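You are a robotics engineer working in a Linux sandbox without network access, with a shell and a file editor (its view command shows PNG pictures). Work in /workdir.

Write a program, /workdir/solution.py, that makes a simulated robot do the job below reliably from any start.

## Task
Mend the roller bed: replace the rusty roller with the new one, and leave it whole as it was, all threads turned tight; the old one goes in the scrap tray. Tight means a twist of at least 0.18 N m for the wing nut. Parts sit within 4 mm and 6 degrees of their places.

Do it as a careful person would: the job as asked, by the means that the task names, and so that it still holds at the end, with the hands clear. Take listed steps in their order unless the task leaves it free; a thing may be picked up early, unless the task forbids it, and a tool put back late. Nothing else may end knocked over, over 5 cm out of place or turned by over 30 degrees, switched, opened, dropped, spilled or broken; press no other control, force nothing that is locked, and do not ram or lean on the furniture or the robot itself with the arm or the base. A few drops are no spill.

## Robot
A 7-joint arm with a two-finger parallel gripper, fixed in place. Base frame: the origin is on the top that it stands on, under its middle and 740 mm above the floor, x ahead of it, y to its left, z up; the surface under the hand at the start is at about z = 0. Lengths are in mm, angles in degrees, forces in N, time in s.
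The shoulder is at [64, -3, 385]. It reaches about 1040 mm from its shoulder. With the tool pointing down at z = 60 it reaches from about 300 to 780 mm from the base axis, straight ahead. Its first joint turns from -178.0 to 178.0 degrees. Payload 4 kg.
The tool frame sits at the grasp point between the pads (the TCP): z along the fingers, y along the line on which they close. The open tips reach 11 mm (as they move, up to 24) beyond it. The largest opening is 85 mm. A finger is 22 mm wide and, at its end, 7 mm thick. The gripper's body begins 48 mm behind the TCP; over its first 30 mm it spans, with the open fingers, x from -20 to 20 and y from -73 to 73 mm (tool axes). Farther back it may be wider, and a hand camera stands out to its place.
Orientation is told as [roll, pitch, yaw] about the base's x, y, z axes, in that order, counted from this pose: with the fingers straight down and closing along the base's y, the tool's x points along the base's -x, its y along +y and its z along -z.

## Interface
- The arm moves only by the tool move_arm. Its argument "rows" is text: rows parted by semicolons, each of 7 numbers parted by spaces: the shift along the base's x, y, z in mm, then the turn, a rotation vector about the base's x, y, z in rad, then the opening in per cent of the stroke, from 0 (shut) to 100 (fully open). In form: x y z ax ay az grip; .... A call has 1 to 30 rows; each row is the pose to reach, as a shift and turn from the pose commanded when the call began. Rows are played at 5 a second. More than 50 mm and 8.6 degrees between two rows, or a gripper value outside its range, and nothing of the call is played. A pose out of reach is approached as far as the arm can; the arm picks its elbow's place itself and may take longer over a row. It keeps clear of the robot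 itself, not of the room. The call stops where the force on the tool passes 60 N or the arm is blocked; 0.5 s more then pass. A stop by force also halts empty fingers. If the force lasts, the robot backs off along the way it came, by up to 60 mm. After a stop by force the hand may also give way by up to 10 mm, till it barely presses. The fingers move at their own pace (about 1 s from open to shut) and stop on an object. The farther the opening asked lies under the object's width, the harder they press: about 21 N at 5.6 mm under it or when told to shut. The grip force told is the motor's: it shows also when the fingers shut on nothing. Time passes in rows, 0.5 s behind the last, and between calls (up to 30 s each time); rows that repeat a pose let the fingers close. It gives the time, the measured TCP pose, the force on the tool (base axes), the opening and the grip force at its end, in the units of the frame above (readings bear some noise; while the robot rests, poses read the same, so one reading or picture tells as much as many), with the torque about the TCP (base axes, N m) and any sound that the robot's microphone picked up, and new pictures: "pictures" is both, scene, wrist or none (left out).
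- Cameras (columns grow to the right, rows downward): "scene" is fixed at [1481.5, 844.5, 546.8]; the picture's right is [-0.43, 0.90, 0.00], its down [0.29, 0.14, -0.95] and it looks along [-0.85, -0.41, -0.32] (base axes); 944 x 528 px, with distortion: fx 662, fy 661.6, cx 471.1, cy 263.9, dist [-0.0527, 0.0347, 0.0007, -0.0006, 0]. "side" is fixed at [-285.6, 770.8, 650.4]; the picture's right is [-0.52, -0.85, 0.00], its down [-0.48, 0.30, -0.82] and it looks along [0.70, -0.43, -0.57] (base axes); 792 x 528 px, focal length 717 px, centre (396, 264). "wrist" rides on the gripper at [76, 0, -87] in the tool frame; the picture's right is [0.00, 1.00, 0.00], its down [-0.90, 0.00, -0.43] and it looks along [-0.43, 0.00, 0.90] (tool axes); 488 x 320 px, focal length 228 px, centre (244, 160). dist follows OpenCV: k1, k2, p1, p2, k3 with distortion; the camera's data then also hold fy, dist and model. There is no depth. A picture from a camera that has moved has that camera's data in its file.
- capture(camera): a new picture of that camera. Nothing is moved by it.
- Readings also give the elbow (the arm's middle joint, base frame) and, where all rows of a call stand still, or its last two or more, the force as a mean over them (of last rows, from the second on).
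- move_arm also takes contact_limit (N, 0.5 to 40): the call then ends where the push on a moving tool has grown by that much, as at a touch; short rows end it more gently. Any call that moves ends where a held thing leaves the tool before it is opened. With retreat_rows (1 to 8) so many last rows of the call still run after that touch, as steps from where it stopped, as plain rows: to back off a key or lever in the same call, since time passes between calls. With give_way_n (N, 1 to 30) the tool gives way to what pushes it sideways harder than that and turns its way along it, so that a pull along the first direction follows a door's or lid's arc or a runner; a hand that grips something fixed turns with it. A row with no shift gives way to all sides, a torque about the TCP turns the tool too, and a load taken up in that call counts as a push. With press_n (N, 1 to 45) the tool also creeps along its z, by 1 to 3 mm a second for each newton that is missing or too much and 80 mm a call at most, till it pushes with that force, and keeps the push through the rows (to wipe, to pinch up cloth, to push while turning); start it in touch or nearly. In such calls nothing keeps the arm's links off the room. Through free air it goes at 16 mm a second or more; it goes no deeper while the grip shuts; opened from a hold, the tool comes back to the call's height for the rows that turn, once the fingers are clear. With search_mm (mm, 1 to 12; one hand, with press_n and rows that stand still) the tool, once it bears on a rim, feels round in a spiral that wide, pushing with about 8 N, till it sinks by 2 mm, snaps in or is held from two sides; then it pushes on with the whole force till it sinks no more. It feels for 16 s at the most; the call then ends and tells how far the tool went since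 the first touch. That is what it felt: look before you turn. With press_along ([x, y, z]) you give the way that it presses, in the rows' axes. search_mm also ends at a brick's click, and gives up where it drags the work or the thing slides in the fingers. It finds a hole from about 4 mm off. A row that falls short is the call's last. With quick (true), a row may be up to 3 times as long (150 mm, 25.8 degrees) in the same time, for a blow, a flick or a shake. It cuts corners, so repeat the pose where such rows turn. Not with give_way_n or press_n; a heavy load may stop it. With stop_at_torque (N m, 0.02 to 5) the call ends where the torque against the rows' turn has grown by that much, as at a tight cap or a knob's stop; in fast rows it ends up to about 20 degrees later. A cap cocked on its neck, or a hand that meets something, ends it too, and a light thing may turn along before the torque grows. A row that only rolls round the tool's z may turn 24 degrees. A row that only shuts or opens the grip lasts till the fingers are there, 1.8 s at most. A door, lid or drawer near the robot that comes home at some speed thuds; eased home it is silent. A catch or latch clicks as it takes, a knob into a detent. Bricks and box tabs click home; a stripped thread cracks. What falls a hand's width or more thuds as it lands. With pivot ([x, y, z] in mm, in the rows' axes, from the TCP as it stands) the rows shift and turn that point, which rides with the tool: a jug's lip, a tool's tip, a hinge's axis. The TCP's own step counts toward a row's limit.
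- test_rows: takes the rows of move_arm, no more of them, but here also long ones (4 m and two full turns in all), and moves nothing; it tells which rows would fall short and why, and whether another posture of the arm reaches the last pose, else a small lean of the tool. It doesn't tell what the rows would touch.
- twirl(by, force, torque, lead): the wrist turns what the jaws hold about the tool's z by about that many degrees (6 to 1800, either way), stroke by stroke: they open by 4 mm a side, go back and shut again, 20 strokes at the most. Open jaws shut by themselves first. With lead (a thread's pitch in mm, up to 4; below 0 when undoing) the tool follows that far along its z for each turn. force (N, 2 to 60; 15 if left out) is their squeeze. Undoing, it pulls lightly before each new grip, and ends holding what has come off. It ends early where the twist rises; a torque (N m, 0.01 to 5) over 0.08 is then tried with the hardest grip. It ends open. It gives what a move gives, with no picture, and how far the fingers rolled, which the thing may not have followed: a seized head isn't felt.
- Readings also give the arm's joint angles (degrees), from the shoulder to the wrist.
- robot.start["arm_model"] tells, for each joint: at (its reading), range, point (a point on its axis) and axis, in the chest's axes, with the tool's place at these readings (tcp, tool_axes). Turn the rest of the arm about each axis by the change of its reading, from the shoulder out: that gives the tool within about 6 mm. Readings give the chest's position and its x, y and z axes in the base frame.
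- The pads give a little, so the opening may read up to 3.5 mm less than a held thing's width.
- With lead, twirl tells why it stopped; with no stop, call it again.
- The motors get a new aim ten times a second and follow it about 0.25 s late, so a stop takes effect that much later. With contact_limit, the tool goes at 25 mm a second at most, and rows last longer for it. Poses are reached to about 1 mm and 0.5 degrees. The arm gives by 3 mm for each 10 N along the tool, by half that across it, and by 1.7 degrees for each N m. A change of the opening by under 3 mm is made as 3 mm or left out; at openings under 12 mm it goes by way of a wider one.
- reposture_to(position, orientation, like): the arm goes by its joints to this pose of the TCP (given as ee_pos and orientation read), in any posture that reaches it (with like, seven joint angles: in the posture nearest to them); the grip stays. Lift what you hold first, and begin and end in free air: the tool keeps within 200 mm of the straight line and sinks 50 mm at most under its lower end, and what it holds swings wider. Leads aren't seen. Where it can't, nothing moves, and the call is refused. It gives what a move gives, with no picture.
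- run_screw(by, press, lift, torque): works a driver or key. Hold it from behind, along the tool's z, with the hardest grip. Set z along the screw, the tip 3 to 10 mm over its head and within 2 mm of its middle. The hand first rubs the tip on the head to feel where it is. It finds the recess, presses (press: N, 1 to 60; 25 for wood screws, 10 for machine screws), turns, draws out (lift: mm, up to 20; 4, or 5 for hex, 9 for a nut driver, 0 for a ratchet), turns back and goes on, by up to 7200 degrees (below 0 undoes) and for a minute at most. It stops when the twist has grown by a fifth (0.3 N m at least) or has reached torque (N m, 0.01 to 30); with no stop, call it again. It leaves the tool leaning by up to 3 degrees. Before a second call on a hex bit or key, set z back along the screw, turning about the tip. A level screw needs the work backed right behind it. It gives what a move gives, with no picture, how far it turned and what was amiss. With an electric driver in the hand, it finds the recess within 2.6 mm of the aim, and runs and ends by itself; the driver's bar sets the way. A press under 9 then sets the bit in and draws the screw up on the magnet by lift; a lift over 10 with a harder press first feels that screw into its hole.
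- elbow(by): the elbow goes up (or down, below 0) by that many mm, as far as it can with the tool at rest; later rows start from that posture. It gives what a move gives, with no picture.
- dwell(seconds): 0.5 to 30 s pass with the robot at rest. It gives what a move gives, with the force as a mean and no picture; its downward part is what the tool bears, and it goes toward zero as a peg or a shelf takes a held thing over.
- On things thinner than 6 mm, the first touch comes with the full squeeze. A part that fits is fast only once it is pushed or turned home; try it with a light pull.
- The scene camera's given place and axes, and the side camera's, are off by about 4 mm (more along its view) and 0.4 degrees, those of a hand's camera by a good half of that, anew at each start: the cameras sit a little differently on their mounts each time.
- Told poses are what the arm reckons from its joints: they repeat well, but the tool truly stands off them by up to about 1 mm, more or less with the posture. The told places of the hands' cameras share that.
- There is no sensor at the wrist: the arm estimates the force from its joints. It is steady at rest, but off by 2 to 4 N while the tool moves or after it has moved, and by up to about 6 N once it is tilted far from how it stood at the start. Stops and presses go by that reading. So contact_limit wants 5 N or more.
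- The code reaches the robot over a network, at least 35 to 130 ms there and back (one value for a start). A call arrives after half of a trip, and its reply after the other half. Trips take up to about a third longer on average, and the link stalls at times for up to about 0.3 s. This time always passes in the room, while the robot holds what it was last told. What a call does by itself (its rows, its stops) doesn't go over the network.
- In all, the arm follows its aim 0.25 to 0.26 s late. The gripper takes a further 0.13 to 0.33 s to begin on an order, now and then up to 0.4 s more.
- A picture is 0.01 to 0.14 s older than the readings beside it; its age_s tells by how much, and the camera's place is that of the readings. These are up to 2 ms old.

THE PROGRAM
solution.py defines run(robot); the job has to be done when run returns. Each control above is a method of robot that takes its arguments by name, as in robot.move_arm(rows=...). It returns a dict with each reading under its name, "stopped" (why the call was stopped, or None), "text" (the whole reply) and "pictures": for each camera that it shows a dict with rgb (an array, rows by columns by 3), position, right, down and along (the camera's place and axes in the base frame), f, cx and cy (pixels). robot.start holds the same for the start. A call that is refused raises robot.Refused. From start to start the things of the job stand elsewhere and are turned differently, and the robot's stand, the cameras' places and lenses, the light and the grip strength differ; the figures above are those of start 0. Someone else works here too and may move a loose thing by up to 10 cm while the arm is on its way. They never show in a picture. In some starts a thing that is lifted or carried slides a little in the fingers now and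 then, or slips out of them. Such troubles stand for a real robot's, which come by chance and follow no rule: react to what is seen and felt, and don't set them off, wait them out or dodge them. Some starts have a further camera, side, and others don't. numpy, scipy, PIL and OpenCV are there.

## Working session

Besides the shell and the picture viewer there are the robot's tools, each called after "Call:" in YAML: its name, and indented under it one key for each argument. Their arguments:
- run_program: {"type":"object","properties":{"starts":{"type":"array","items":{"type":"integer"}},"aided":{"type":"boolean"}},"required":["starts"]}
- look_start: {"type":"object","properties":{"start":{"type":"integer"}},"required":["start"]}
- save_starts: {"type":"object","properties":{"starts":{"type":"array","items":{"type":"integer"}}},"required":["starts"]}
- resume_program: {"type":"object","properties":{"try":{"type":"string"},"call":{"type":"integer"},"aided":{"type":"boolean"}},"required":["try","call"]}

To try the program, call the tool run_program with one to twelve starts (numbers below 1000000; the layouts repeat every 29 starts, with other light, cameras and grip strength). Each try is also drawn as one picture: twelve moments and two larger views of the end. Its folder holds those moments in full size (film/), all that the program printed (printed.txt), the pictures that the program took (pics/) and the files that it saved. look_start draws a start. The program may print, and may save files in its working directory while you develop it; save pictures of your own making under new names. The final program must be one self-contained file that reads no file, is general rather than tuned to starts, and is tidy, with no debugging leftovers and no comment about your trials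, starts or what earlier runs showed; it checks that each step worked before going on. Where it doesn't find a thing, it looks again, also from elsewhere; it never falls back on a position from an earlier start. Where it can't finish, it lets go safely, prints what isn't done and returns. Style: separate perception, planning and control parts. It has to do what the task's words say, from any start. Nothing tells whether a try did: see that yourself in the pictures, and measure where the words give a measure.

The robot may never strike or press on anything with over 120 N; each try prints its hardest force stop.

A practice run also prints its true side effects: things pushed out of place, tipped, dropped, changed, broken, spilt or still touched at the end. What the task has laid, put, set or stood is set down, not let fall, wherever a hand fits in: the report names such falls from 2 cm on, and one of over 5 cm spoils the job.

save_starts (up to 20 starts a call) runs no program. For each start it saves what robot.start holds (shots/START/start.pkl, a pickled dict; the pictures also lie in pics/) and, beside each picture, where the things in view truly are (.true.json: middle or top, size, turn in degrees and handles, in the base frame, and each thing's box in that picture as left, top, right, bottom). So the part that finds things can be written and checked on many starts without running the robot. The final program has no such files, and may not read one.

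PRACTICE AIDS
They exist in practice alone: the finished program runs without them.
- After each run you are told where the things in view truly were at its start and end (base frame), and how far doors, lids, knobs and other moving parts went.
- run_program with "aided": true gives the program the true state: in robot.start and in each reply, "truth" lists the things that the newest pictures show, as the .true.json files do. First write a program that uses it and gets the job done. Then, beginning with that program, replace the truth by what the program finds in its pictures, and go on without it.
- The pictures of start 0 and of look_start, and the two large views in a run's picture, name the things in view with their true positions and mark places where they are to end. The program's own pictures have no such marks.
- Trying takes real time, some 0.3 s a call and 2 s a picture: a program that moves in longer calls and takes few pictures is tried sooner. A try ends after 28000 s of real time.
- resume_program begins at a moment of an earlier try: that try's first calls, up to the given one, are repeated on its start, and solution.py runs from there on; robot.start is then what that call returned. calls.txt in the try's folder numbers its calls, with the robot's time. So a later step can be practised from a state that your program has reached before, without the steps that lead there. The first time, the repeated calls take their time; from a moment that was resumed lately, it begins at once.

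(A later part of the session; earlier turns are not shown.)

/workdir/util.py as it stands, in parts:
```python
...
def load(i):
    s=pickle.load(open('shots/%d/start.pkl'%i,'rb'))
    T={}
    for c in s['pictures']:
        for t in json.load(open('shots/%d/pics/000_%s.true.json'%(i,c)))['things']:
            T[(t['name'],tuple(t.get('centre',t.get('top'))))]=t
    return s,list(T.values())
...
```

Call:
run_program:
  starts: [2,8,10,12,15,17,20,21,23,24]
  aided: true

```text
start 2: the program ran to its end; ended at 23 s after 16 calls; force stops 0; side effects: none; picture: runs/014_start2/film.png
truly, at the start (base frame, mm): roller middle [655.0, -188.0, 47.0], turned 135.0 degrees; roller middle [610.0, -143.0, 47.0], turned 135.0 degrees; new roller middle [737.0, -298.0, 27.0], turned 135.0 degrees; roller middle [519.0, -52.0, 47.0], turned 135.0 degrees; side guide middle [654.0, -53.0, 68.0], turned 135.0 degrees; side guide middle [520.0, -187.0, 68.0], turned 135.0 degrees; gauge bridge middle [587.0, -120.0, 97.0], turned 135.0 degrees; wing nut middle [654.0, -53.0, 123.0], turned 135.0 degrees; wing nut middle [520.0, -187.0, 123.0], turned 135.0 degrees; rusty roller middle [564.0, -97.0, 47.0], turned 135.0 degrees; bed scrap top [323.0, 165.0, 4.0], turned 134.0 degrees; leaflet middle [327.0, -231.0, 133.0], turned 142.0 degrees
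truly, at the end (base frame, mm): roller middle [655.0, -188.0, 47.0], turned 135.0 degrees; roller middle [610.0, -143.0, 47.0], turned 135.0 degrees; new roller middle [737.0, -298.0, 27.0], turned 135.0 degrees; roller middle [519.0, -52.0, 47.0], turned 135.0 degrees; side guide middle [654.0, -53.0, 68.0], turned 135.0 degrees; side guide middle [520.0, -187.0, 68.0], turned 135.0 degrees; gauge bridge middle [587.0, -120.0, 97.0], turned 135.0 degrees; wing nut middle [654.0, -53.0, 123.0], turned 135.0 degrees; wing nut middle [520.0, -187.0, 123.0], turned 135.0 degrees; rusty roller middle [564.0, -97.0, 47.0], turned 135.0 degrees; bed scrap top [323.0, 165.0, 4.0], turned 134.0 degrees; leaflet middle [327.0, -231.0, 133.0], turned 142.0 degrees; scrap tray middle [323.0, 165.0, 20.0], turned 134.0 degrees

start 8: the program ran to its end; ended at 22 s after 16 calls; force stops 0; side effects: none; picture: runs/014_start8/film.png
truly, at the start (base frame, mm): roller middle [165.0, 264.0, 47.0], turned 45.0 degrees; roller middle [211.0, 310.0, 47.0], turned 45.0 degrees; new roller middle [75.0, 460.0, 19.0], turned -48.0 degrees; roller middle [301.0, 400.0, 47.0], turned 45.0 degrees; side guide middle [300.0, 265.0, 68.0], turned 45.0 degrees; side guide middle [166.0, 400.0, 68.0], turned 45.0 degrees; gauge bridge middle [233.0, 332.0, 97.0], turned 45.0 degrees; wing nut middle [300.0, 265.0, 123.0], turned 45.0 degrees; wing nut middle [166.0, 400.0, 123.0], turned 45.0 degrees; rusty roller middle [256.0, 355.0, 47.0], turned 45.0 degrees; bed scrap top [399.0, 701.0, 4.0], turned 11.0 degrees; leaflet middle [-12.0, 605.0, 133.0], turned 41.0 degrees
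truly, at the end (base frame, mm): roller middle [165.0, 264.0, 47.0], turned 45.0 degrees; roller middle [211.0, 310.0, 47.0], turned 45.0 degrees; new roller middle [75.0, 460.0, 19.0], turned -48.0 degrees; roller middle [301.0, 400.0, 47.0], turned 45.0 degrees; side guide middle [300.0, 265.0, 68.0], turned 45.0 degrees; side guide middle [166.0, 400.0, 68.0], turned 45.0 degrees; gauge bridge middle [233.0, 332.0, 97.0], turned 45.0 degrees; wing nut middle [300.0, 265.0, 123.0], turned 45.0 degrees; wing nut middle [166.0, 400.0, 123.0], turned 45.0 degrees; rusty roller middle [256.0, 355.0, 47.0], turned 45.0 degrees; bed scrap top [399.0, 701.0, 4.0], turned 11.0 degrees

start 10: the program ran to its end; ended at 25 s after 16 calls; force stops 0; side effects: none; picture: runs/014_start10/film.png
truly, at the start (base frame, mm): roller middle [726.0, -188.0, 47.0], turned 135.0 degrees; roller middle [680.0, -143.0, 47.0], turned 135.0 degrees; new roller middle [808.0, -298.0, 27.0], turned 135.0 degrees; roller middle [590.0, -52.0, 47.0], turned 135.0 degrees; side guide middle [725.0, -53.0, 68.0], turned 135.0 degrees; side guide middle [591.0, -187.0, 68.0], turned 135.0 degrees; gauge bridge middle [658.0, -120.0, 97.0], turned 135.0 degrees; wing nut middle [725.0, -53.0, 123.0], turned 135.0 degrees; wing nut middle [591.0, -187.0, 123.0], turned 135.0 degrees; rusty roller middle [635.0, -97.0, 47.0], turned 135.0 degrees; bed scrap top [299.0, 85.0, 4.0], turned 143.0 degrees; scrap tray middle [299.0, 85.0, 20.0], turned 143.0 degrees
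truly, at the end (base frame, mm): roller middle [726.0, -188.0, 47.0], turned 135.0 degrees; roller middle [680.0, -143.0, 47.0], turned 135.0 degrees; new roller middle [808.0, -298.0, 27.0], turned 135.0 degrees; roller middle [590.0, -52.0, 47.0], turned 135.0 degrees; side guide middle [725.0, -53.0, 68.0], turned 135.0 degrees; side guide middle [591.0, -187.0, 68.0], turned 135.0 degrees; gauge bridge middle [658.0, -120.0, 97.0], turned 135.0 degrees; wing nut middle [725.0, -53.0, 123.0], turned 135.0 degrees; wing nut middle [591.0, -187.0, 123.0], turned 135.0 degrees; rusty roller middle [635.0, -97.0, 47.0], turned 135.0 degrees; bed scrap top [299.0, 85.0, 4.0], turned 143.0 degrees; leaflet middle [442.0, -287.0, 133.0], turned 142.0 degrees

start 12: the program ran to its end; ended at 23 s after 16 calls; force stops 0; side effects: none; picture: runs/014_start12/film.png
truly, at the start (base frame, mm): roller middle [454.0, 70.0, 47.0], turned 0.0 degrees; roller middle [518.0, 70.0, 47.0], turned 0.0 degrees; new roller middle [374.0, 157.0, 19.0], turned 15.0 degrees; roller middle [646.0, 70.0, 47.0], turned 0.0 degrees; side guide middle [550.0, -25.0, 68.0], turned 0.0 degrees; side guide middle [550.0, 165.0, 68.0], turned 0.0 degrees; gauge bridge middle [550.0, 70.0, 97.0], turned 0.0 degrees; wing nut middle [550.0, -25.0, 123.0], turned 0.0 degrees; wing nut middle [550.0, 165.0, 123.0], turned 0.0 degrees; rusty roller middle [582.0, 70.0, 47.0], turned 0.0 degrees; bed scrap top [796.0, 95.0, 4.0], turned -1.0 degrees
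truly, at the end (base frame, mm): roller middle [454.0, 70.0, 47.0], turned 0.0 degrees; roller middle [518.0, 70.0, 47.0], turned 0.0 degrees; new roller middle [374.0, 157.0, 19.0], turned 15.0 degrees; roller middle [646.0, 70.0, 47.0], turned 0.0 degrees; side guide middle [550.0, -25.0, 68.0], turned 0.0 degrees; side guide middle [550.0, 165.0, 68.0], turned 0.0 degrees; gauge bridge middle [550.0, 70.0, 97.0], turned 0.0 degrees; wing nut middle [550.0, -25.0, 123.0], turned 0.0 degrees; wing nut middle [550.0, 165.0, 123.0], turned 0.0 degrees; rusty roller middle [582.0, 70.0, 47.0], turned 0.0 degrees; bed scrap top [796.0, 95.0, 4.0], turned -1.0 degrees; scrap tray middle [796.0, 95.0, 20.0], turned -1.0 degrees; leaflet middle [635.0, 392.0, 133.0], turned 7.0 degrees

start 15: the program ran to its end; ended at 23 s after 16 calls; force stops 0; side effects: none; picture: runs/014_start15/film.png
truly, at the start (base frame, mm): roller middle [201.0, 300.0, 47.0], turned 45.0 degrees; roller middle [246.0, 345.0, 47.0], turned 45.0 degrees; new roller middle [66.0, 435.0, 19.0], turned -23.0 degrees; roller middle [336.0, 436.0, 47.0], turned 45.0 degrees; side guide middle [336.0, 301.0, 68.0], turned 45.0 degrees; side guide middle [201.0, 435.0, 68.0], turned 45.0 degrees; gauge bridge middle [269.0, 368.0, 97.0], turned 45.0 degrees; wing nut middle [336.0, 301.0, 123.0], turned 45.0 degrees; wing nut middle [201.0, 435.0, 123.0], turned 45.0 degrees; rusty roller middle [291.0, 390.0, 47.0], turned 45.0 degrees; bed scrap top [414.0, 637.0, 4.0], turned 28.0 degrees; leaflet middle [35.0, 671.0, 133.0], turned 45.0 degrees
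truly, at the end (base frame, mm): roller middle [201.0, 300.0, 47.0], turned 45.0 degrees; roller middle [246.0, 345.0, 47.0], turned 45.0 degrees; new roller middle [66.0, 435.0, 19.0], turned -23.0 degrees; roller middle [336.0, 436.0, 47.0], turned 45.0 degrees; side guide middle [336.0, 301.0, 68.0], turned 45.0 degrees; side guide middle [201.0, 435.0, 68.0], turned 45.0 degrees; gauge bridge middle [269.0, 368.0, 97.0], turned 45.0 degrees; wing nut middle [336.0, 301.0, 123.0], turned 45.0 degrees; wing nut middle [201.0, 435.0, 123.0], turned 45.0 degrees; rusty roller middle [291.0, 390.0, 47.0], turned 45.0 degrees; bed scrap top [414.0, 637.0, 4.0], turned 28.0 degrees; scrap tray middle [414.0, 637.0, 20.0], turned 28.0 degrees

start 17: the program ran to its end; ended at 23 s after 16 calls; force stops 0; side effects: none; picture: runs/014_start17/film.png
truly, at the start (base frame, mm): roller middle [330.0, 404.0, 47.0], turned 90.0 degrees; roller middle [330.0, 468.0, 47.0], turned 90.0 degrees; new roller middle [310.0, 267.0, 27.0], turned 90.0 degrees; roller middle [330.0, 596.0, 47.0], turned 90.0 degrees; side guide middle [425.0, 500.0, 68.0], turned 90.0 degrees; side guide middle [235.0, 500.0, 68.0], turned 90.0 degrees; gauge bridge middle [330.0, 500.0, 97.0], turned 90.0 degrees; wing nut middle [425.0, 500.0, 123.0], turned 90.0 degrees; wing nut middle [235.0, 500.0, 123.0], turned 90.0 degrees; rusty roller middle [330.0, 532.0, 47.0], turned 90.0 degrees; bed scrap top [174.0, 823.0, 4.0], turned 86.0 degrees; leaflet middle [-2.0, 454.0, 133.0], turned 93.0 degrees
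truly, at the end (base frame, mm): roller middle [330.0, 404.0, 47.0], turned 90.0 degrees; roller middle [330.0, 468.0, 47.0], turned 90.0 degrees; new roller middle [310.0, 267.0, 27.0], turned 90.0 degrees; roller middle [330.0, 596.0, 47.0], turned 90.0 degrees; side guide middle [425.0, 500.0, 68.0], turned 90.0 degrees; side guide middle [235.0, 500.0, 68.0], turned 90.0 degrees; gauge bridge middle [330.0, 500.0, 97.0], turned 90.0 degrees; wing nut middle [425.0, 500.0, 123.0], turned 90.0 degrees; wing nut middle [235.0, 500.0, 123.0], turned 90.0 degrees; rusty roller middle [330.0, 532.0, 47.0], turned 90.0 degrees; bed scrap top [174.0, 823.0, 4.0], turned 86.0 degrees; leaflet middle [-2.0, 454.0, 133.0], turned 93.0 degrees; scrap tray middle [174.0, 823.0, 20.0], turned 86.0 degrees

start 20: the program ran to its end; ended at 21 s after 16 calls; force stops 0; side effects: none; picture: runs/014_start20/film.png
truly, at the start (base frame, mm): roller middle [236.0, 335.0, 47.0], turned 45.0 degrees; roller middle [281.0, 380.0, 47.0], turned 45.0 degrees; new roller middle [197.0, 253.0, 22.0], turned 54.0 degrees; roller middle [372.0, 471.0, 47.0], turned 45.0 degrees; side guide middle [371.0, 336.0, 68.0], turned 45.0 degrees; side guide middle [237.0, 470.0, 68.0], turned 45.0 degrees; gauge bridge middle [304.0, 403.0, 97.0], turned 45.0 degrees; wing nut middle [371.0, 336.0, 123.0], turned 45.0 degrees; wing nut middle [237.0, 470.0, 123.0], turned 45.0 degrees; rusty roller middle [327.0, 426.0, 47.0], turned 45.0 degrees; bed scrap top [488.0, 729.0, 4.0], turned 63.0 degrees; leaflet middle [66.0, 647.0, 133.0], turned 50.0 degrees
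truly, at the end (base frame, mm): roller middle [236.0, 335.0, 47.0], turned 45.0 degrees; roller middle [281.0, 380.0, 47.0], turned 45.0 degrees; new roller middle [197.0, 253.0, 22.0], turned 54.0 degrees; roller middle [372.0, 471.0, 47.0], turned 45.0 degrees; side guide middle [371.0, 336.0, 68.0], turned 45.0 degrees; side guide middle [237.0, 470.0, 68.0], turned 45.0 degrees; gauge bridge middle [304.0, 403.0, 97.0], turned 45.0 degrees; wing nut middle [371.0, 336.0, 123.0], turned 45.0 degrees; wing nut middle [237.0, 470.0, 123.0], turned 45.0 degrees; rusty roller middle [327.0, 426.0, 47.0], turned 45.0 degrees; bed scrap top [488.0, 729.0, 4.0], turned 63.0 degrees; scrap tray middle [488.0, 729.0, 20.0], turned 63.0 degrees; leaflet middle [66.0, 647.0, 133.0], turned 50.0 degrees

start 21: the program ran to its end; ended at 24 s after 16 calls; force stops 0; side effects: none; picture: runs/014_start21/film.png
truly, at the start (base frame, mm): roller middle [655.0, -117.0, 47.0], turned 135.0 degrees; roller middle [610.0, -72.0, 47.0], turned 135.0 degrees; new roller middle [661.0, -235.0, 19.0], turned -39.0 degrees; roller middle [519.0, 19.0, 47.0], turned 135.0 degrees; side guide middle [654.0, 18.0, 68.0], turned 135.0 degrees; side guide middle [520.0, -116.0, 68.0], turned 135.0 degrees; gauge bridge middle [587.0, -49.0, 97.0], turned 135.0 degrees; wing nut middle [654.0, 18.0, 123.0], turned 135.0 degrees; wing nut middle [520.0, -116.0, 123.0], turned 135.0 degrees; rusty roller middle [564.0, -27.0, 47.0], turned 135.0 degrees; bed scrap top [418.0, 149.0, 4.0], turned 143.0 degrees; scrap tray middle [418.0, 149.0, 20.0], turned 143.0 degrees
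truly, at the end (base frame, mm): roller middle [655.0, -117.0, 47.0], turned 135.0 degrees; roller middle [610.0, -72.0, 47.0], turned 135.0 degrees; new roller middle [661.0, -235.0, 19.0], turned -39.0 degrees; roller middle [519.0, 19.0, 47.0], turned 135.0 degrees; side guide middle [654.0, 18.0, 68.0], turned 135.0 degrees; side guide middle [520.0, -116.0, 68.0], turned 135.0 degrees; gauge bridge middle [587.0, -49.0, 97.0], turned 135.0 degrees; wing nut middle [654.0, 18.0, 123.0], turned 135.0 degrees; wing nut middle [520.0, -116.0, 123.0], turned 135.0 degrees; rusty roller middle [564.0, -27.0, 47.0], turned 135.0 degrees; bed scrap top [418.0, 149.0, 4.0], turned 143.0 degrees; scrap tray middle [418.0, 149.0, 20.0], turned 143.0 degrees; leaflet middle [324.0, -265.0, 133.0], turned 137.0 degrees

start 23: the program ran to its end; ended at 22 s after 16 calls; force stops 0; side effects: none; picture: runs/014_start23/film.png
truly, at the start (base frame, mm): roller middle [300.0, -201.0, 47.0], turned -45.0 degrees; roller middle [345.0, -246.0, 47.0], turned -45.0 degrees; new roller middle [304.0, -85.0, 19.0], turned 141.0 degrees; roller middle [436.0, -337.0, 47.0], turned -45.0 degrees; side guide middle [301.0, -336.0, 68.0], turned -45.0 degrees; side guide middle [435.0, -202.0, 68.0], turned -45.0 degrees; gauge bridge middle [368.0, -269.0, 97.0], turned -45.0 degrees; wing nut middle [301.0, -336.0, 123.0], turned -45.0 degrees; wing nut middle [435.0, -202.0, 123.0], turned -45.0 degrees; rusty roller middle [390.0, -291.0, 47.0], turned -45.0 degrees; bed scrap top [715.0, -489.0, 4.0], turned -70.0 degrees
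truly, at the end (base frame, mm): roller middle [300.0, -201.0, 47.0], turned -45.0 degrees; roller middle [345.0, -246.0, 47.0], turned -45.0 degrees; new roller middle [304.0, -85.0, 19.0], turned 141.0 degrees; roller middle [436.0, -337.0, 47.0], turned -45.0 degrees; side guide middle [301.0, -336.0, 68.0], turned -45.0 degrees; side guide middle [435.0, -202.0, 68.0], turned -45.0 degrees; gauge bridge middle [368.0, -269.0, 97.0], turned -45.0 degrees; wing nut middle [301.0, -336.0, 123.0], turned -45.0 degrees; wing nut middle [435.0, -202.0, 123.0], turned -45.0 degrees; rusty roller middle [390.0, -291.0, 47.0], turned -45.0 degrees; bed scrap top [715.0, -489.0, 4.0], turned -70.0 degrees; leaflet middle [603.0, -63.0, 133.0], turned -47.0 degrees; scrap tray middle [715.0, -489.0, 20.0], turned -70.0 degrees

start 24: the program ran to its end; ended at 24 s after 16 calls; force stops 0; side effects: none; picture: runs/014_start24/film.png
truly, at the start (base frame, mm): roller middle [454.0, 20.0, 47.0], turned 0.0 degrees; roller middle [518.0, 20.0, 47.0], turned 0.0 degrees; new roller middle [375.0, -11.0, 19.0], turned -11.0 degrees; roller middle [646.0, 20.0, 47.0], turned 0.0 degrees; side guide middle [550.0, -75.0, 68.0], turned 0.0 degrees; side guide middle [550.0, 115.0, 68.0], turned 0.0 degrees; gauge bridge middle [550.0, 20.0, 97.0], turned 0.0 degrees; wing nut middle [550.0, -75.0, 123.0], turned 0.0 degrees; wing nut middle [550.0, 115.0, 123.0], turned 0.0 degrees; rusty roller middle [582.0, 20.0, 47.0], turned 0.0 degrees; bed scrap top [932.0, 17.0, 4.0], turned -7.0 degrees
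truly, at the end (base frame, mm): roller middle [454.0, 20.0, 47.0], turned 0.0 degrees; roller middle [518.0, 20.0, 47.0], turned 0.0 degrees; new roller middle [375.0, -11.0, 19.0], turned -11.0 degrees; roller middle [646.0, 20.0, 47.0], turned 0.0 degrees; side guide middle [550.0, -75.0, 68.0], turned 0.0 degrees; side guide middle [550.0, 115.0, 68.0], turned 0.0 degrees; gauge bridge middle [550.0, 20.0, 97.0], turned 0.0 degrees; wing nut middle [550.0, -75.0, 123.0], turned 0.0 degrees; wing nut middle [550.0, 115.0, 123.0], turned 0.0 degrees; rusty roller middle [582.0, 20.0, 47.0], turned 0.0 degrees; bed scrap top [932.0, 17.0, 4.0], turned -7.0 degrees; leaflet middle [608.0, 304.0, 133.0], turned -3.0 degrees; scrap tray middle [932.0, 17.0, 20.0], turned -7.0 degrees
```

```bash
cd /workdir && ls && for f in src/*.py; do echo "#### $f"; cat $f; done
```

```text
base.py
dev_survey.py
e1.py
mont.py
pics
runs
shots
solution.py
src
start0
t1.py
util.py
v
#### src/00_head.py
"""Mend the roller bed: swap the rusty roller for the new one and rebuild the bed.

Perception finds the things in the pictures, planning chooses grips, parking places
and paths, control moves the arm, and the job strings the steps together.
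Lengths are in mm, angles in degrees, and everything is in the robot's base frame
unless it is said to be in a thing's own frame.
"""
import cv2
import numpy as np
from scipy import ndimage
from scipy.optimize import least_squares
from scipy.spatial.transform import Rotation

# ======================================================================================
# The things of the job. The bed's frame has x along the guides, its origin on the bench.
# ======================================================================================

RAIL_Y, RAIL_TOP = 95.0, 54.0
GUIDE_SIZE = np.array([300.0, 24.0, 28.0])
BRIDGE_SIZE = np.array([216.0, 32.0, 30.0])
GUIDE_TOP = RAIL_TOP + GUIDE_SIZE[2]
BRIDGE_TOP = GUIDE_TOP + BRIDGE_SIZE[2]
PIN_X, STUD_TOP, HOLE_RADIUS = 135.0, 127.0, 5.0
SLOTS_X, SLOT_Z = (-96.0, -32.0, 32.0, 96.0), 47.0
ROLLER_RADIUS, ROLLER_BODY, ROLLER_LENGTH = 19.0, 156.0, 200.0
NUT_SIZE = np.array([40.0, 17.0, 22.0])
HUB_TOP, PITCH = 12.0, 1.25
TRAY_SIZE, TRAY_FLOOR = np.array([260.0, 130.0, 40.0]), 4.0
LEAFLET_WIDTH, LEAFLET_RUN, LEAFLET_TOP, LEAFLET_DEPTH = 420.0, 139.0, 265.0, 193.0


# ======================================================================================
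# Geometry
# ======================================================================================

def turn(axis, degrees):
    """Rotation matrix about an axis ('x', 'y', 'z' or a unit vector)."""
    if isinstance(axis, str):
        axis = np.eye(3)["xyz".index(axis)]
    return Rotation.from_rotvec(np.radians(degrees) * np.asarray(axis)).as_matrix()


def wrap(degrees, period=360.0):
    return (degrees + period / 2) % period - period / 2


def unit(vector):
    return vector / np.linalg.norm(vector, axis=-1, keepdims=True)


def grid(xs, ys, zs):
    """All combinations of the given coordinates, as rows."""
    return np.stack(np.meshgrid(xs, ys, zs, indexing="ij"), -1).reshape(-1, 3).astype(float)


class Pose:
    """A frame: its origin p and its axes, the columns of R."""

    def __init__(self, p=(0, 0, 0), R=None):
        self.p = np.array(p, float)
        self.R = np.eye(3) if R is None else np.array(R, float)

    @staticmethod
    def flat(x, y, yaw, z=0.0):
        return Pose((x, y, z), turn("z", yaw))

    @property
    def yaw(self):
        return float(np.degrees(np.arctan2(self.R[1, 0], self.R[0, 0])))

    def __call__(self, points):
        return np.asarray(points, float) @ self.R.T + self.p

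    def __matmul__(self, other):
        return Pose(self(other.p), self.R @ other.R)

    def inverse(self):
        return Pose(-self.R.T @ self.p, self.R.T)

    def local(self, points):
        return (np.asarray(points, float) - self.p) @ self.R

    def shifted(self, shift):
        return Pose(self.p + shift, self.R)

    def raised(self, height):
        return self.shifted((0, 0, height))

    def at_height(self, z):
        return self.raised(z - self.p[2])

    def nudged(self, change):
        """This frame moved in its own axes by three shifts and three turns."""
        return self @ Pose(change[:3], Rotation.from_rotvec(np.radians(change[3:])).as_matrix())

    def gap(self, other):
        """Distance and angle to another frame."""
        angle = Rotation.from_matrix(other.R @ self.R.T).magnitude()
        return float(np.linalg.norm(other.p - self.p)), float(np.degrees(angle))


TOOL_DOWN = np.diag([-1.0, 1.0, -1.0])


def tool_pose(reading):
    R = Rotation.from_euler("xyz", reading["orientation"], degrees=True).as_matrix()
    return Pose(reading["ee_pos"], R @ TOOL_DOWN)

#### src/10_view.py

# ======================================================================================
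# Perception: pictures and colours
# ======================================================================================

def ramp(value, low, high):
    return np.clip((value - low) / (high - low), 0.0, 1.0)


def band(value, low, high, soft):
    return ramp(value, low - soft, low) * ramp(value, high + soft, high)


class View:
    """A picture with its camera. `mount` corrects the told place of the camera."""

    def __init__(self, picture, mount=np.zeros(6), tool=None):
        self.picture, self.tool = picture, tool
        self.rgb = np.asarray(picture["rgb"], np.float32) / 255
        axes = np.column_stack([picture[k] for k in ("right", "down", "along")])
        self.told = Pose(picture["position"], Rotation.from_matrix(axes).as_matrix())
        self.camera = self.told.nudged(mount)
        self.focal = np.array([picture["f"], picture.get("fy", picture["f"])])
        self.centre = np.array([picture["cx"], picture["cy"]]) - 0.5
        self.dist = np.array(picture["dist"], float)[:5] if "dist" in picture else None
        self.clear = np.ones(self.rgb.shape[:2], np.float32)
        self._colours = {}

    def project(self, points):
        """Pixels of points; those behind the camera land far outside the picture."""
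        q = self.camera.local(points)
        depth = np.where(q[..., 2:] > 1, q[..., 2:], np.nan)
        x, y = np.moveaxis(q[..., :2] / depth, -1, 0)
        if self.dist is not None:
            k1, k2, p1, p2, k3 = self.dist
            r2 = x * x + y * y
            gain = 1 + r2 * (k1 + r2 * (k2 + r2 * k3))
            x, y = (x * gain + 2 * p1 * x * y + p2 * (r2 + 2 * x * x),
                    y * gain + p1 * (r2 + 2 * y * y) + 2 * p2 * x * y)
        pixels = np.stack([x, y], -1) * self.focal + self.centre
        return np.clip(np.nan_to_num(pixels, nan=-1e4), -1e4, 1e4)

    def on_plane(self, pixels, z):
        """Where the rays of pixels meet a level plane."""
        xy = (np.asarray(pixels, float).reshape(-1, 2) - self.centre) / self.focal
        if self.dist is not None:
            xy = cv2.undistortPoints(xy[:, None], np.eye(3), self.dist)[:, 0]
        rays = np.column_stack([xy, np.ones(len(xy))]) @ self.camera.R.T
        return self.camera.p + rays * (z - self.camera.p[2]) / np.minimum(rays[:, 2:], -1e-3)

    @staticmethod
    def read(image, pixels):
        """Values of an image at pixels; zero outside it."""
        flat = pixels.reshape(-1, 2).astype(np.float32)
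        padded = np.pad(flat, ((0, -len(flat) % 1024), (0, 0))).reshape(-1, 1024, 2)
        values = cv2.remap(image, padded, None, cv2.INTER_LINEAR)
        return values.reshape((-1,) + image.shape[2:])[:len(flat)].reshape(pixels.shape[:-1] + image.shape[2:])

    def sample(self, image, points):
        return self.read(image, self.project(points))

    def sees(self, points):
        return self.sample(self.clear, points) > 0.99

    def colour(self, name):
        """How well each pixel has a named colour, from 0 to 1."""
        if not self._colours:
            hue, sat, val = cv2.split(cv2.cvtColor(cv2.GaussianBlur(self.rgb, (0, 0), 0.7), cv2.COLOR_RGB2HSV))
            hue = wrap(hue)
            self._colours = {
                "yellow": band(hue, 36, 58, 6) * ramp(sat, 0.3, 0.45) * ramp(val, 0.2, 0.35),
                "red": band(hue, -15, 7, 4) * ramp(sat, 0.5, 0.6) * ramp(val, 0.08, 0.15),
                "rust": band(hue, 8, 28, 5) * ramp(sat, 0.45, 0.58) * ramp(val, 0.1, 0.18),
                "green": band(hue % 360, 120, 185, 15) * ramp(sat, 0.2, 0.35) * ramp(val, 0.04, 0.1),
                "white": ramp(sat, 0.25, 0.15) * ramp(val, 0.45, 0.65),
            }
        return (self._colours[name] * self.clear).astype(np.float32)


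def colour_share(views, name, points):
    """For sets of points (last but one axis), the mean of a colour in the view that shows most of it."""
    return np.max([v.sample(v.colour(name), points).mean(-1) for v in views], 0)


def placed(poses, points):
    """Points of a thing's frame for each of many level poses (rows of x, y, yaw)."""
    c, s = np.cos(np.radians(poses[:, 2:])), np.sin(np.radians(poses[:, 2:]))
    x, y, z = points.T
    return np.stack([poses[:, :1] + c * x - s * y, poses[:, 1:2] + s * x + c * y, z + 0 * c], -1)


def climb(score, start, steps, rounds=4):
    """Improve a level pose (x, y, yaw) by ever finer searches around it."""
    best, steps = np.array(start, float), np.array(steps, float)
    around = grid(*[np.arange(-2, 3)] * 3)
    for _ in range(rounds):
        poses = best + around * steps
        values = score(poses) - 1e-6 * np.abs(around).sum(1)
        best, steps = poses[np.argmax(values)], steps / 2
    return best, float(values.max())


def blobs(mask, least):
    """Pixel lists (column, row) of the connected patches of a mask, largest first."""
    count, labels, stats, _ = cv2.connectedComponentsWithStats(mask.astype(np.uint8))
    order = sorted(range(1, count), key=lambda i: -stats[i, cv2.CC_STAT_AREA])
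    return [np.argwhere(labels == i)[:, ::-1] for i in order if stats[i, cv2.CC_STAT_AREA] >= least]

#### src/12_bed.py

# ======================================================================================
# Perception: the bed
# ======================================================================================

def spot_bed(views):
    """Rough poses that the whole bed may have, the likeliest first, from its bridge and guides."""
    bridge = grid([-9, 9], np.linspace(-80, 80, 9), [BRIDGE_TOP - 4])
    beside = grid([-45, 45], np.linspace(-60, 60, 4), [BRIDGE_TOP + 12])
    along = np.r_[np.linspace(-142, -40, 5), np.linspace(40, 142, 5)]
    guides = grid(along, [-RAIL_Y, RAIL_Y], [GUIDE_TOP - 3])
    outside = np.r_[grid(along, [-RAIL_Y - 30, RAIL_Y + 30], [GUIDE_TOP]),
                    grid([-170, 170], [-RAIL_Y, RAIL_Y], [GUIDE_TOP])]

    def score(view, poses):
        def share(name, points):
            return colour_share([view], name, placed(poses, points))
        return (share("yellow", bridge) + share("white", guides)
                - 0.3 * share("yellow", beside) - 0.5 * share("white", outside)) / 2

    found = []
    for view in views:
        for blob in blobs(view.colour("yellow") > 0.5, 60)[:4]:
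            x, y, _ = view.on_plane(blob, BRIDGE_TOP - 5).mean(0)
            if 200 < np.hypot(x, y) < 1000:
                offsets = np.arange(-48, 49, 12)
                poses = grid(x + offsets, y + offsets, np.arange(0, 180, 5))
                start = poses[np.argmax(score(view, poses))]
                found.append(climb(lambda p: score(view, p), start, (6, 6, 2.5)))
    found.sort(key=lambda f: -f[1])
    return [Pose.flat(*pose) for pose, quality in found if quality > 0.45]

#### src/20_arm.py

# ======================================================================================
# Planning: what the arm can reach and what the hand needs room for
# ======================================================================================

SHOULDER, WRIST_TO_TCP = np.array([60.0, 0.0, 385.0]), 309.5
LEAST_REACH, MOST_REACH, MOST_WRIST_ANGLE = 258.0, 718.0, 140.0


def bearing(point):
    return float(np.degrees(np.arctan2(point[1] - SHOULDER[1], point[0] - SHOULDER[0])))


def hand_down(point, heading):
    """The tool pointing down, with its camera side toward `heading`."""
    return Pose(point, turn("z", heading + 180) @ TOOL_DOWN)


def wrist_angle(tool):
    """About how far the last joint stands from the middle of its range."""
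    return wrap(tool.yaw - bearing(tool.p))


def reach(tool):
    return float(np.linalg.norm(tool((0, 0, -WRIST_TO_TCP)) - SHOULDER))


def reachable(tool):
    return LEAST_REACH < reach(tool) < MOST_REACH and abs(wrist_angle(tool)) < MOST_WRIST_ANGLE


def line(start, end, step=30.0, angle_step=7.0):
    """Poses along a straight move that turns the wrist the way its range allows."""
    spin = wrist_angle(end) - wrist_angle(start) + wrap(bearing(end.p) - bearing(start.p))
    if abs(wrap(end.yaw - start.yaw)) < 20:
        spin = wrap(end.yaw - start.yaw)
    lean = Rotation.from_matrix(start.R.T @ turn("z", -spin) @ end.R).as_rotvec()
    count = int(max(1, np.ceil(np.linalg.norm(end.p - start.p) / step),
                    np.ceil((abs(spin) + np.degrees(np.linalg.norm(lean))) / angle_step)))
    return [Pose(start.p + (end.p - start.p) * t,
                 turn("z", spin * t) @ start.R @ Rotation.from_rotvec(lean * t).as_matrix())
            for t in np.arange(1, count + 1) / count]

#### src/30_control.py

# ======================================================================================
# Control
# ======================================================================================

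class Arm:
    """Moves the tool to poses in the base frame and keeps the latest readings."""

    STROKE, MOST_ROWS = 85.0, 30

    def __init__(self, robot):
        self.robot = robot
        self.note(robot.start)
        self.opening = min(self.width, self.STROKE)

    def note(self, reading):
        self.reading = reading
        self.pose = tool_pose(reading)
        self.width = reading["gripper_width"]
        self.stopped = reading["stopped"]

    def play(self, steps, **options):
        """One call: steps are (shift, rotation vector) from the pose last commanded. True if not stopped."""
        grip = float(np.clip(100 * self.opening / self.STROKE, 0, 100))
        rows = ";".join(" ".join(f"{v:.4f}" for v in (*shift, *spin, grip)) for shift, spin in steps)
        self.note(self.robot.move_arm(rows=rows, **options))
        return not self.stopped

    def follow(self, poses, **options):
        """Pass through closely spaced poses. True if not stopped."""
        poses, origin = list(poses), self.pose
        while poses:
            steps = []
            while poses and len(steps) < self.MOST_ROWS and (not steps or origin.gap(poses[0])[1] < 170):
                last = poses.pop(0)
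                steps.append((last.p - origin.p, Rotation.from_matrix(last.R @ origin.R.T).as_rotvec()))
            if not self.play(steps, **options):
                return False
            origin = last
        return True

    def go(self, target, step=30.0, **options):
        return self.follow(line(self.pose, target, step), **options)

    def picture(self, camera="wrist"):
        return self.robot.capture(camera=camera)["pictures"][camera]
```

```bash
cd /workdir && cat util.py mont.py dev_survey.py base.py; ls runs; python3 -c "
import util
s,t=util.load(0)
for x in t: print(x)
print(s.keys())
"
```

```text
import json,pickle,numpy as np,cv2
def load(i):
    s=pickle.load(open('shots/%d/start.pkl'%i,'rb'))
    T={}
    for c in s['pictures']:
        for t in json.load(open('shots/%d/pics/000_%s.true.json'%(i,c)))['things']:
            T[(t['name'],tuple(t.get('centre',t.get('top'))))]=t
    return s,list(T.values())
def proj(p,P):
    P=np.asarray(P,float); d=P-np.asarray(p['position'])
    x=d@np.asarray(p['right']);y=d@np.asarray(p['down']);z=d@np.asarray(p['along'])
    z=np.where(z>1,z,np.nan)
    x=x/z;y=y/z
    if 'dist' in p:
        k1,k2,p1,p2,k3=p['dist'][:5]; r2=x*x+y*y
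        g=1+k1*r2+k2*r2*r2+k3*r2**3
        x,y=x*g+2*p1*x*y+p2*(r2+2*x*x),y*g+p1*(r2+2*y*y)+2*p2*x*y
    return np.stack([p['cx']+p['f']*x,p['cy']+p.get('fy',p['f'])*y],-1)
def ortho(p,c,yaw,z,xr,yr,res):
    a=np.radians(yaw);u=np.array([np.cos(a),np.sin(a),0]);v=np.array([-np.sin(a),np.cos(a),0])
    X,Y=np.meshgrid(np.arange(xr[0],xr[1],res),np.arange(yr[1],yr[0],-res))
    P=np.array([c[0],c[1],z])+X[...,None]*u+Y[...,None]*v
    q=np.nan_to_num(proj(p,P),nan=-10).astype(np.float32)
    return cv2.remap(p['rgb'],q[...,0],q[...,1],cv2.INTER_LINEAR)
import cv2,numpy as np,sys
def mont(files,cols,w,out,labels=None):
    ims=[]
    for i,f in enumerate(files):
        im=cv2.imread(f) if isinstance(f,str) else f
        if im is None: im=np.zeros((100,150,3),np.uint8)
        h=int(w*im.shape[0]/im.shape[1])
        im=cv2.resize(im,(w,h),interpolation=cv2.INTER_AREA if w<im.shape[1] else cv2.INTER_CUBIC)
        if labels: cv2.putText(im,str(labels[i]),(5,20),0,0.7,(0,255,255),2)
        ims.append(im)
    H=max(i.shape[0] for i in ims)
    ims=[np.pad(i,((0,H-i.shape[0]),(0,0),(0,0))) for i in ims]
    while len(ims)%cols: ims.append(np.zeros_like(ims[0]))
    cv2.imwrite(out,np.vstack([np.hstack(ims[i:i+cols]) for i in range(0,len(ims),cols)]))
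import pickle
def run(robot):
    arm=Arm(robot); arm.opening=85
    bed=spot_bed([View(p) for p in robot.start['pictures'].values()])[0]
    data=[]
    def look(t,tag):
        ok=arm.go(t,45); o=robot.capture(camera='wrist')
        data.append(dict(tag=tag,pic=o['pictures']['wrist'],reading={k:v for k,v in arm.reading.items() if k not in('pictures',)},truth=o['truth']))

    hs=sorted([bed.yaw+90,bed.yaw-90],key=lambda h:abs(wrist_angle(hand_down(bed.p,h))-wrist_angle(arm.pose)))
    mid=min([bed.yaw,bed.yaw+180],key=lambda h:abs(wrist_angle(hand_down(bed.p,h))))
    d=lambda h:turn('z',h)[:,0]
    look(hand_down(bed((0,0,370)),hs[0]),'high')
    look(hand_down(bed((0,0,370)),mid),'high')
    look(hand_down(bed((0,0,370)),hs[1]),'high')
    look(hand_down(bed((0,0,250))+20*d(hs[1]),hs[1]),'mid')
    look(hand_down(bed((0,0,250))+30*d(mid),mid),'mid')
    look(hand_down(bed((0,0,250))+20*d(hs[0]),hs[0]),'mid')
    look(hand_down(bed((0,95,170)),mid),'nut')
    look(hand_down(bed((0,-95,170)),mid),'nut')
    pickle.dump(dict(data=data,start=robot.start,bed=(bed.p,bed.yaw)),open('survey.pkl','wb'))
import numpy as np, cv2, pickle
from scipy.spatial.transform import Rotation as Rot
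R0=np.diag([-1.,1,-1])
def Rz(a): return Rot.from_euler('z',a,degrees=True).as_matrix()
def down(yaw): return Rz(yaw)@R0
class Arm:
    def __init__(s,robot):
        s.r=robot; s.take(robot.start); s.grip=min(100,s.last['gripper_width']/.85)
    def take(s,o):
        s.last=o; s.p=np.array(o['ee_pos'],float); s.R=Rot.from_euler('xyz',o['orientation'],degrees=True).as_matrix()@R0
        return o
    def log(s,tag=''):
        o=s.last
        print(tag,'t',o['t'],'p',o['ee_pos'],'o',o['orientation'],'F',o['force'],'T',o['wrist_torque'],'w',o['gripper_width'],o['grip_force'],'j7',o['joint angles'][6],'stop',o['stopped'])
    def rows(s,rows,**kw):
        return s.take(s.r.move_arm(rows=';'.join(' '.join('%.4f'%v for v in r) for r in rows),**kw))
    def go(s,p=None,R=None,w=None,step=40,astep=7.5,hold=0,**kw):
        d=np.zeros(3) if p is None else np.array(p,float)-s.p
        a=np.zeros(3) if R is None else Rot.from_matrix(R@s.R.T).as_rotvec()
        if w is not None: s.grip=np.clip(w/.85,0,100)
        n=int(max(1,np.ceil(np.linalg.norm(d)/step),np.ceil(np.degrees(np.linalg.norm(a))/astep)))
        if n+hold>30:
            s.go(s.p+d/2,Rot.from_rotvec(a/2).as_matrix()@s.R,None,step,astep,**kw)
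            return s.go(p,R,None,step,astep,hold,**kw)
        return s.rows([[*(d*min(k,n)/n),*(a*min(k,n)/n),s.grip] for k in range(1,n+1+hold)],**kw)
    def rel(s,d,**kw): return s.go(s.p+np.array(d,float),**kw)
    def shot(s,c='wrist'): return s.r.capture(camera=c)
def truth(o,name):
    t=o['truth']; t=t['things'] if isinstance(t,dict) else t
    return [x for x in t if x['name']==name]
003_start0
004_start0
005_start0
006_start0
007_start0
008_start0
009_start0
010_start0
011_start0
012_start0
013_start19
013_start9
014_start10
014_start12
014_start15
014_start17
014_start2
014_start20
014_start21
014_start23
014_start24
014_start8
{'name': 'roller', 'centre': [546.0, 380.0, 47.0], 'size': [38.0, 200.0, 38.0], 'yaw': 180.0, 'tilt': 0, 'foot_top_z': [28.0, 66.0], 'box': [282, 225, 377, 260]}
{'name': 'roller', 'centre': [482.0, 380.0, 47.0], 'size': [38.0, 200.0, 38.0], 'yaw': 180.0, 'tilt': 0, 'foot_top_z': [28.0, 66.0], 'box': [311, 246, 402, 296]}
{'name': 'new roller', 'centre': [683.0, 360.0, 27.0], 'size': [38.0, 200.0, 38.0], 'yaw': 180.0, 'tilt': 8, 'foot_top_z': [6.0, 48.0], 'box': [246, 196, 356, 241]}
{'name': 'roller', 'centre': [354.0, 380.0, 47.0], 'size': [38.0, 200.0, 38.0], 'yaw': 180.0, 'tilt': 0, 'foot_top_z': [28.0, 66.0], 'box': [344, 286, 452, 348]}
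{'name': 'side guide', 'centre': [450.0, 475.0, 68.0], 'size': [300.0, 24.0, 28.0], 'yaw': -180.0, 'tilt': 0, 'foot_top_z': [54.0, 82.0], 'box': [247, 231, 361, 367]}
{'name': 'side guide', 'centre': [450.0, 285.0, 68.0], 'size': [300.0, 24.0, 28.0], 'yaw': -180.0, 'tilt': 0, 'foot_top_z': [54.0, 82.0], 'box': [359, 198, 486, 314]}
{'name': 'gauge bridge', 'centre': [450.0, 380.0, 97.0], 'size': [32.0, 216.0, 30.0], 'yaw': -180.0, 'tilt': 0, 'foot_top_z': [82.0, 112.0], 'box': [282, 220, 430, 292]}
{'name': 'wing nut', 'centre': [450.0, 475.0, 123.0], 'size': [40.0, 17.0, 22.0], 'yaw': -180.0, 'tilt': 0, 'foot_top_z': [112.0, 134.0], 'box': [287, 245, 303, 268]}
{'name': 'wing nut', 'centre': [450.0, 285.0, 123.0], 'size': [40.0, 17.0, 22.0], 'yaw': -180.0, 'tilt': 0, 'foot_top_z': [112.0, 134.0], 'box': [408, 206, 426, 228]}
{'name': 'rusty roller', 'centre': [418.0, 380.0, 47.0], 'size': [38.0, 200.0, 38.0], 'yaw': 180.0, 'tilt': 0, 'foot_top_z': [28.0, 66.0], 'box': [321, 264, 426, 320]}
{'name': 'bed scrap', 'top': [128.0, 301.0, 4.0], 'size': [124.0, 254.0], 'yaw': -178.0}
{'name': 'scrap tray', 'centre': [128.0, 301.0, 20.0], 'size': [130.0, 260.0, 40.0], 'yaw': -178.0, 'tilt': 0, 'foot_top_z': [0.0, 40.0], 'box': [436, 336, 668, 514]}
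{'name': 'leaflet', 'centre': [530.0, 53.0, 133.0], 'size': [420.0, 193.0, 265.0], 'yaw': -178.0, 'tilt': 0, 'foot_top_z': [0.0, 265.0], 'box': [390, 33, 652, 302]}
dict_keys(['stopped', 'text', 't', 'ee_pos', 'orientation', 'force', 'wrist_torque', 'gripper_width', 'grip_force', 'joint angles', 'elbow', 'chest position', 'chest axes', 'pictures', 'arm_model'])
```

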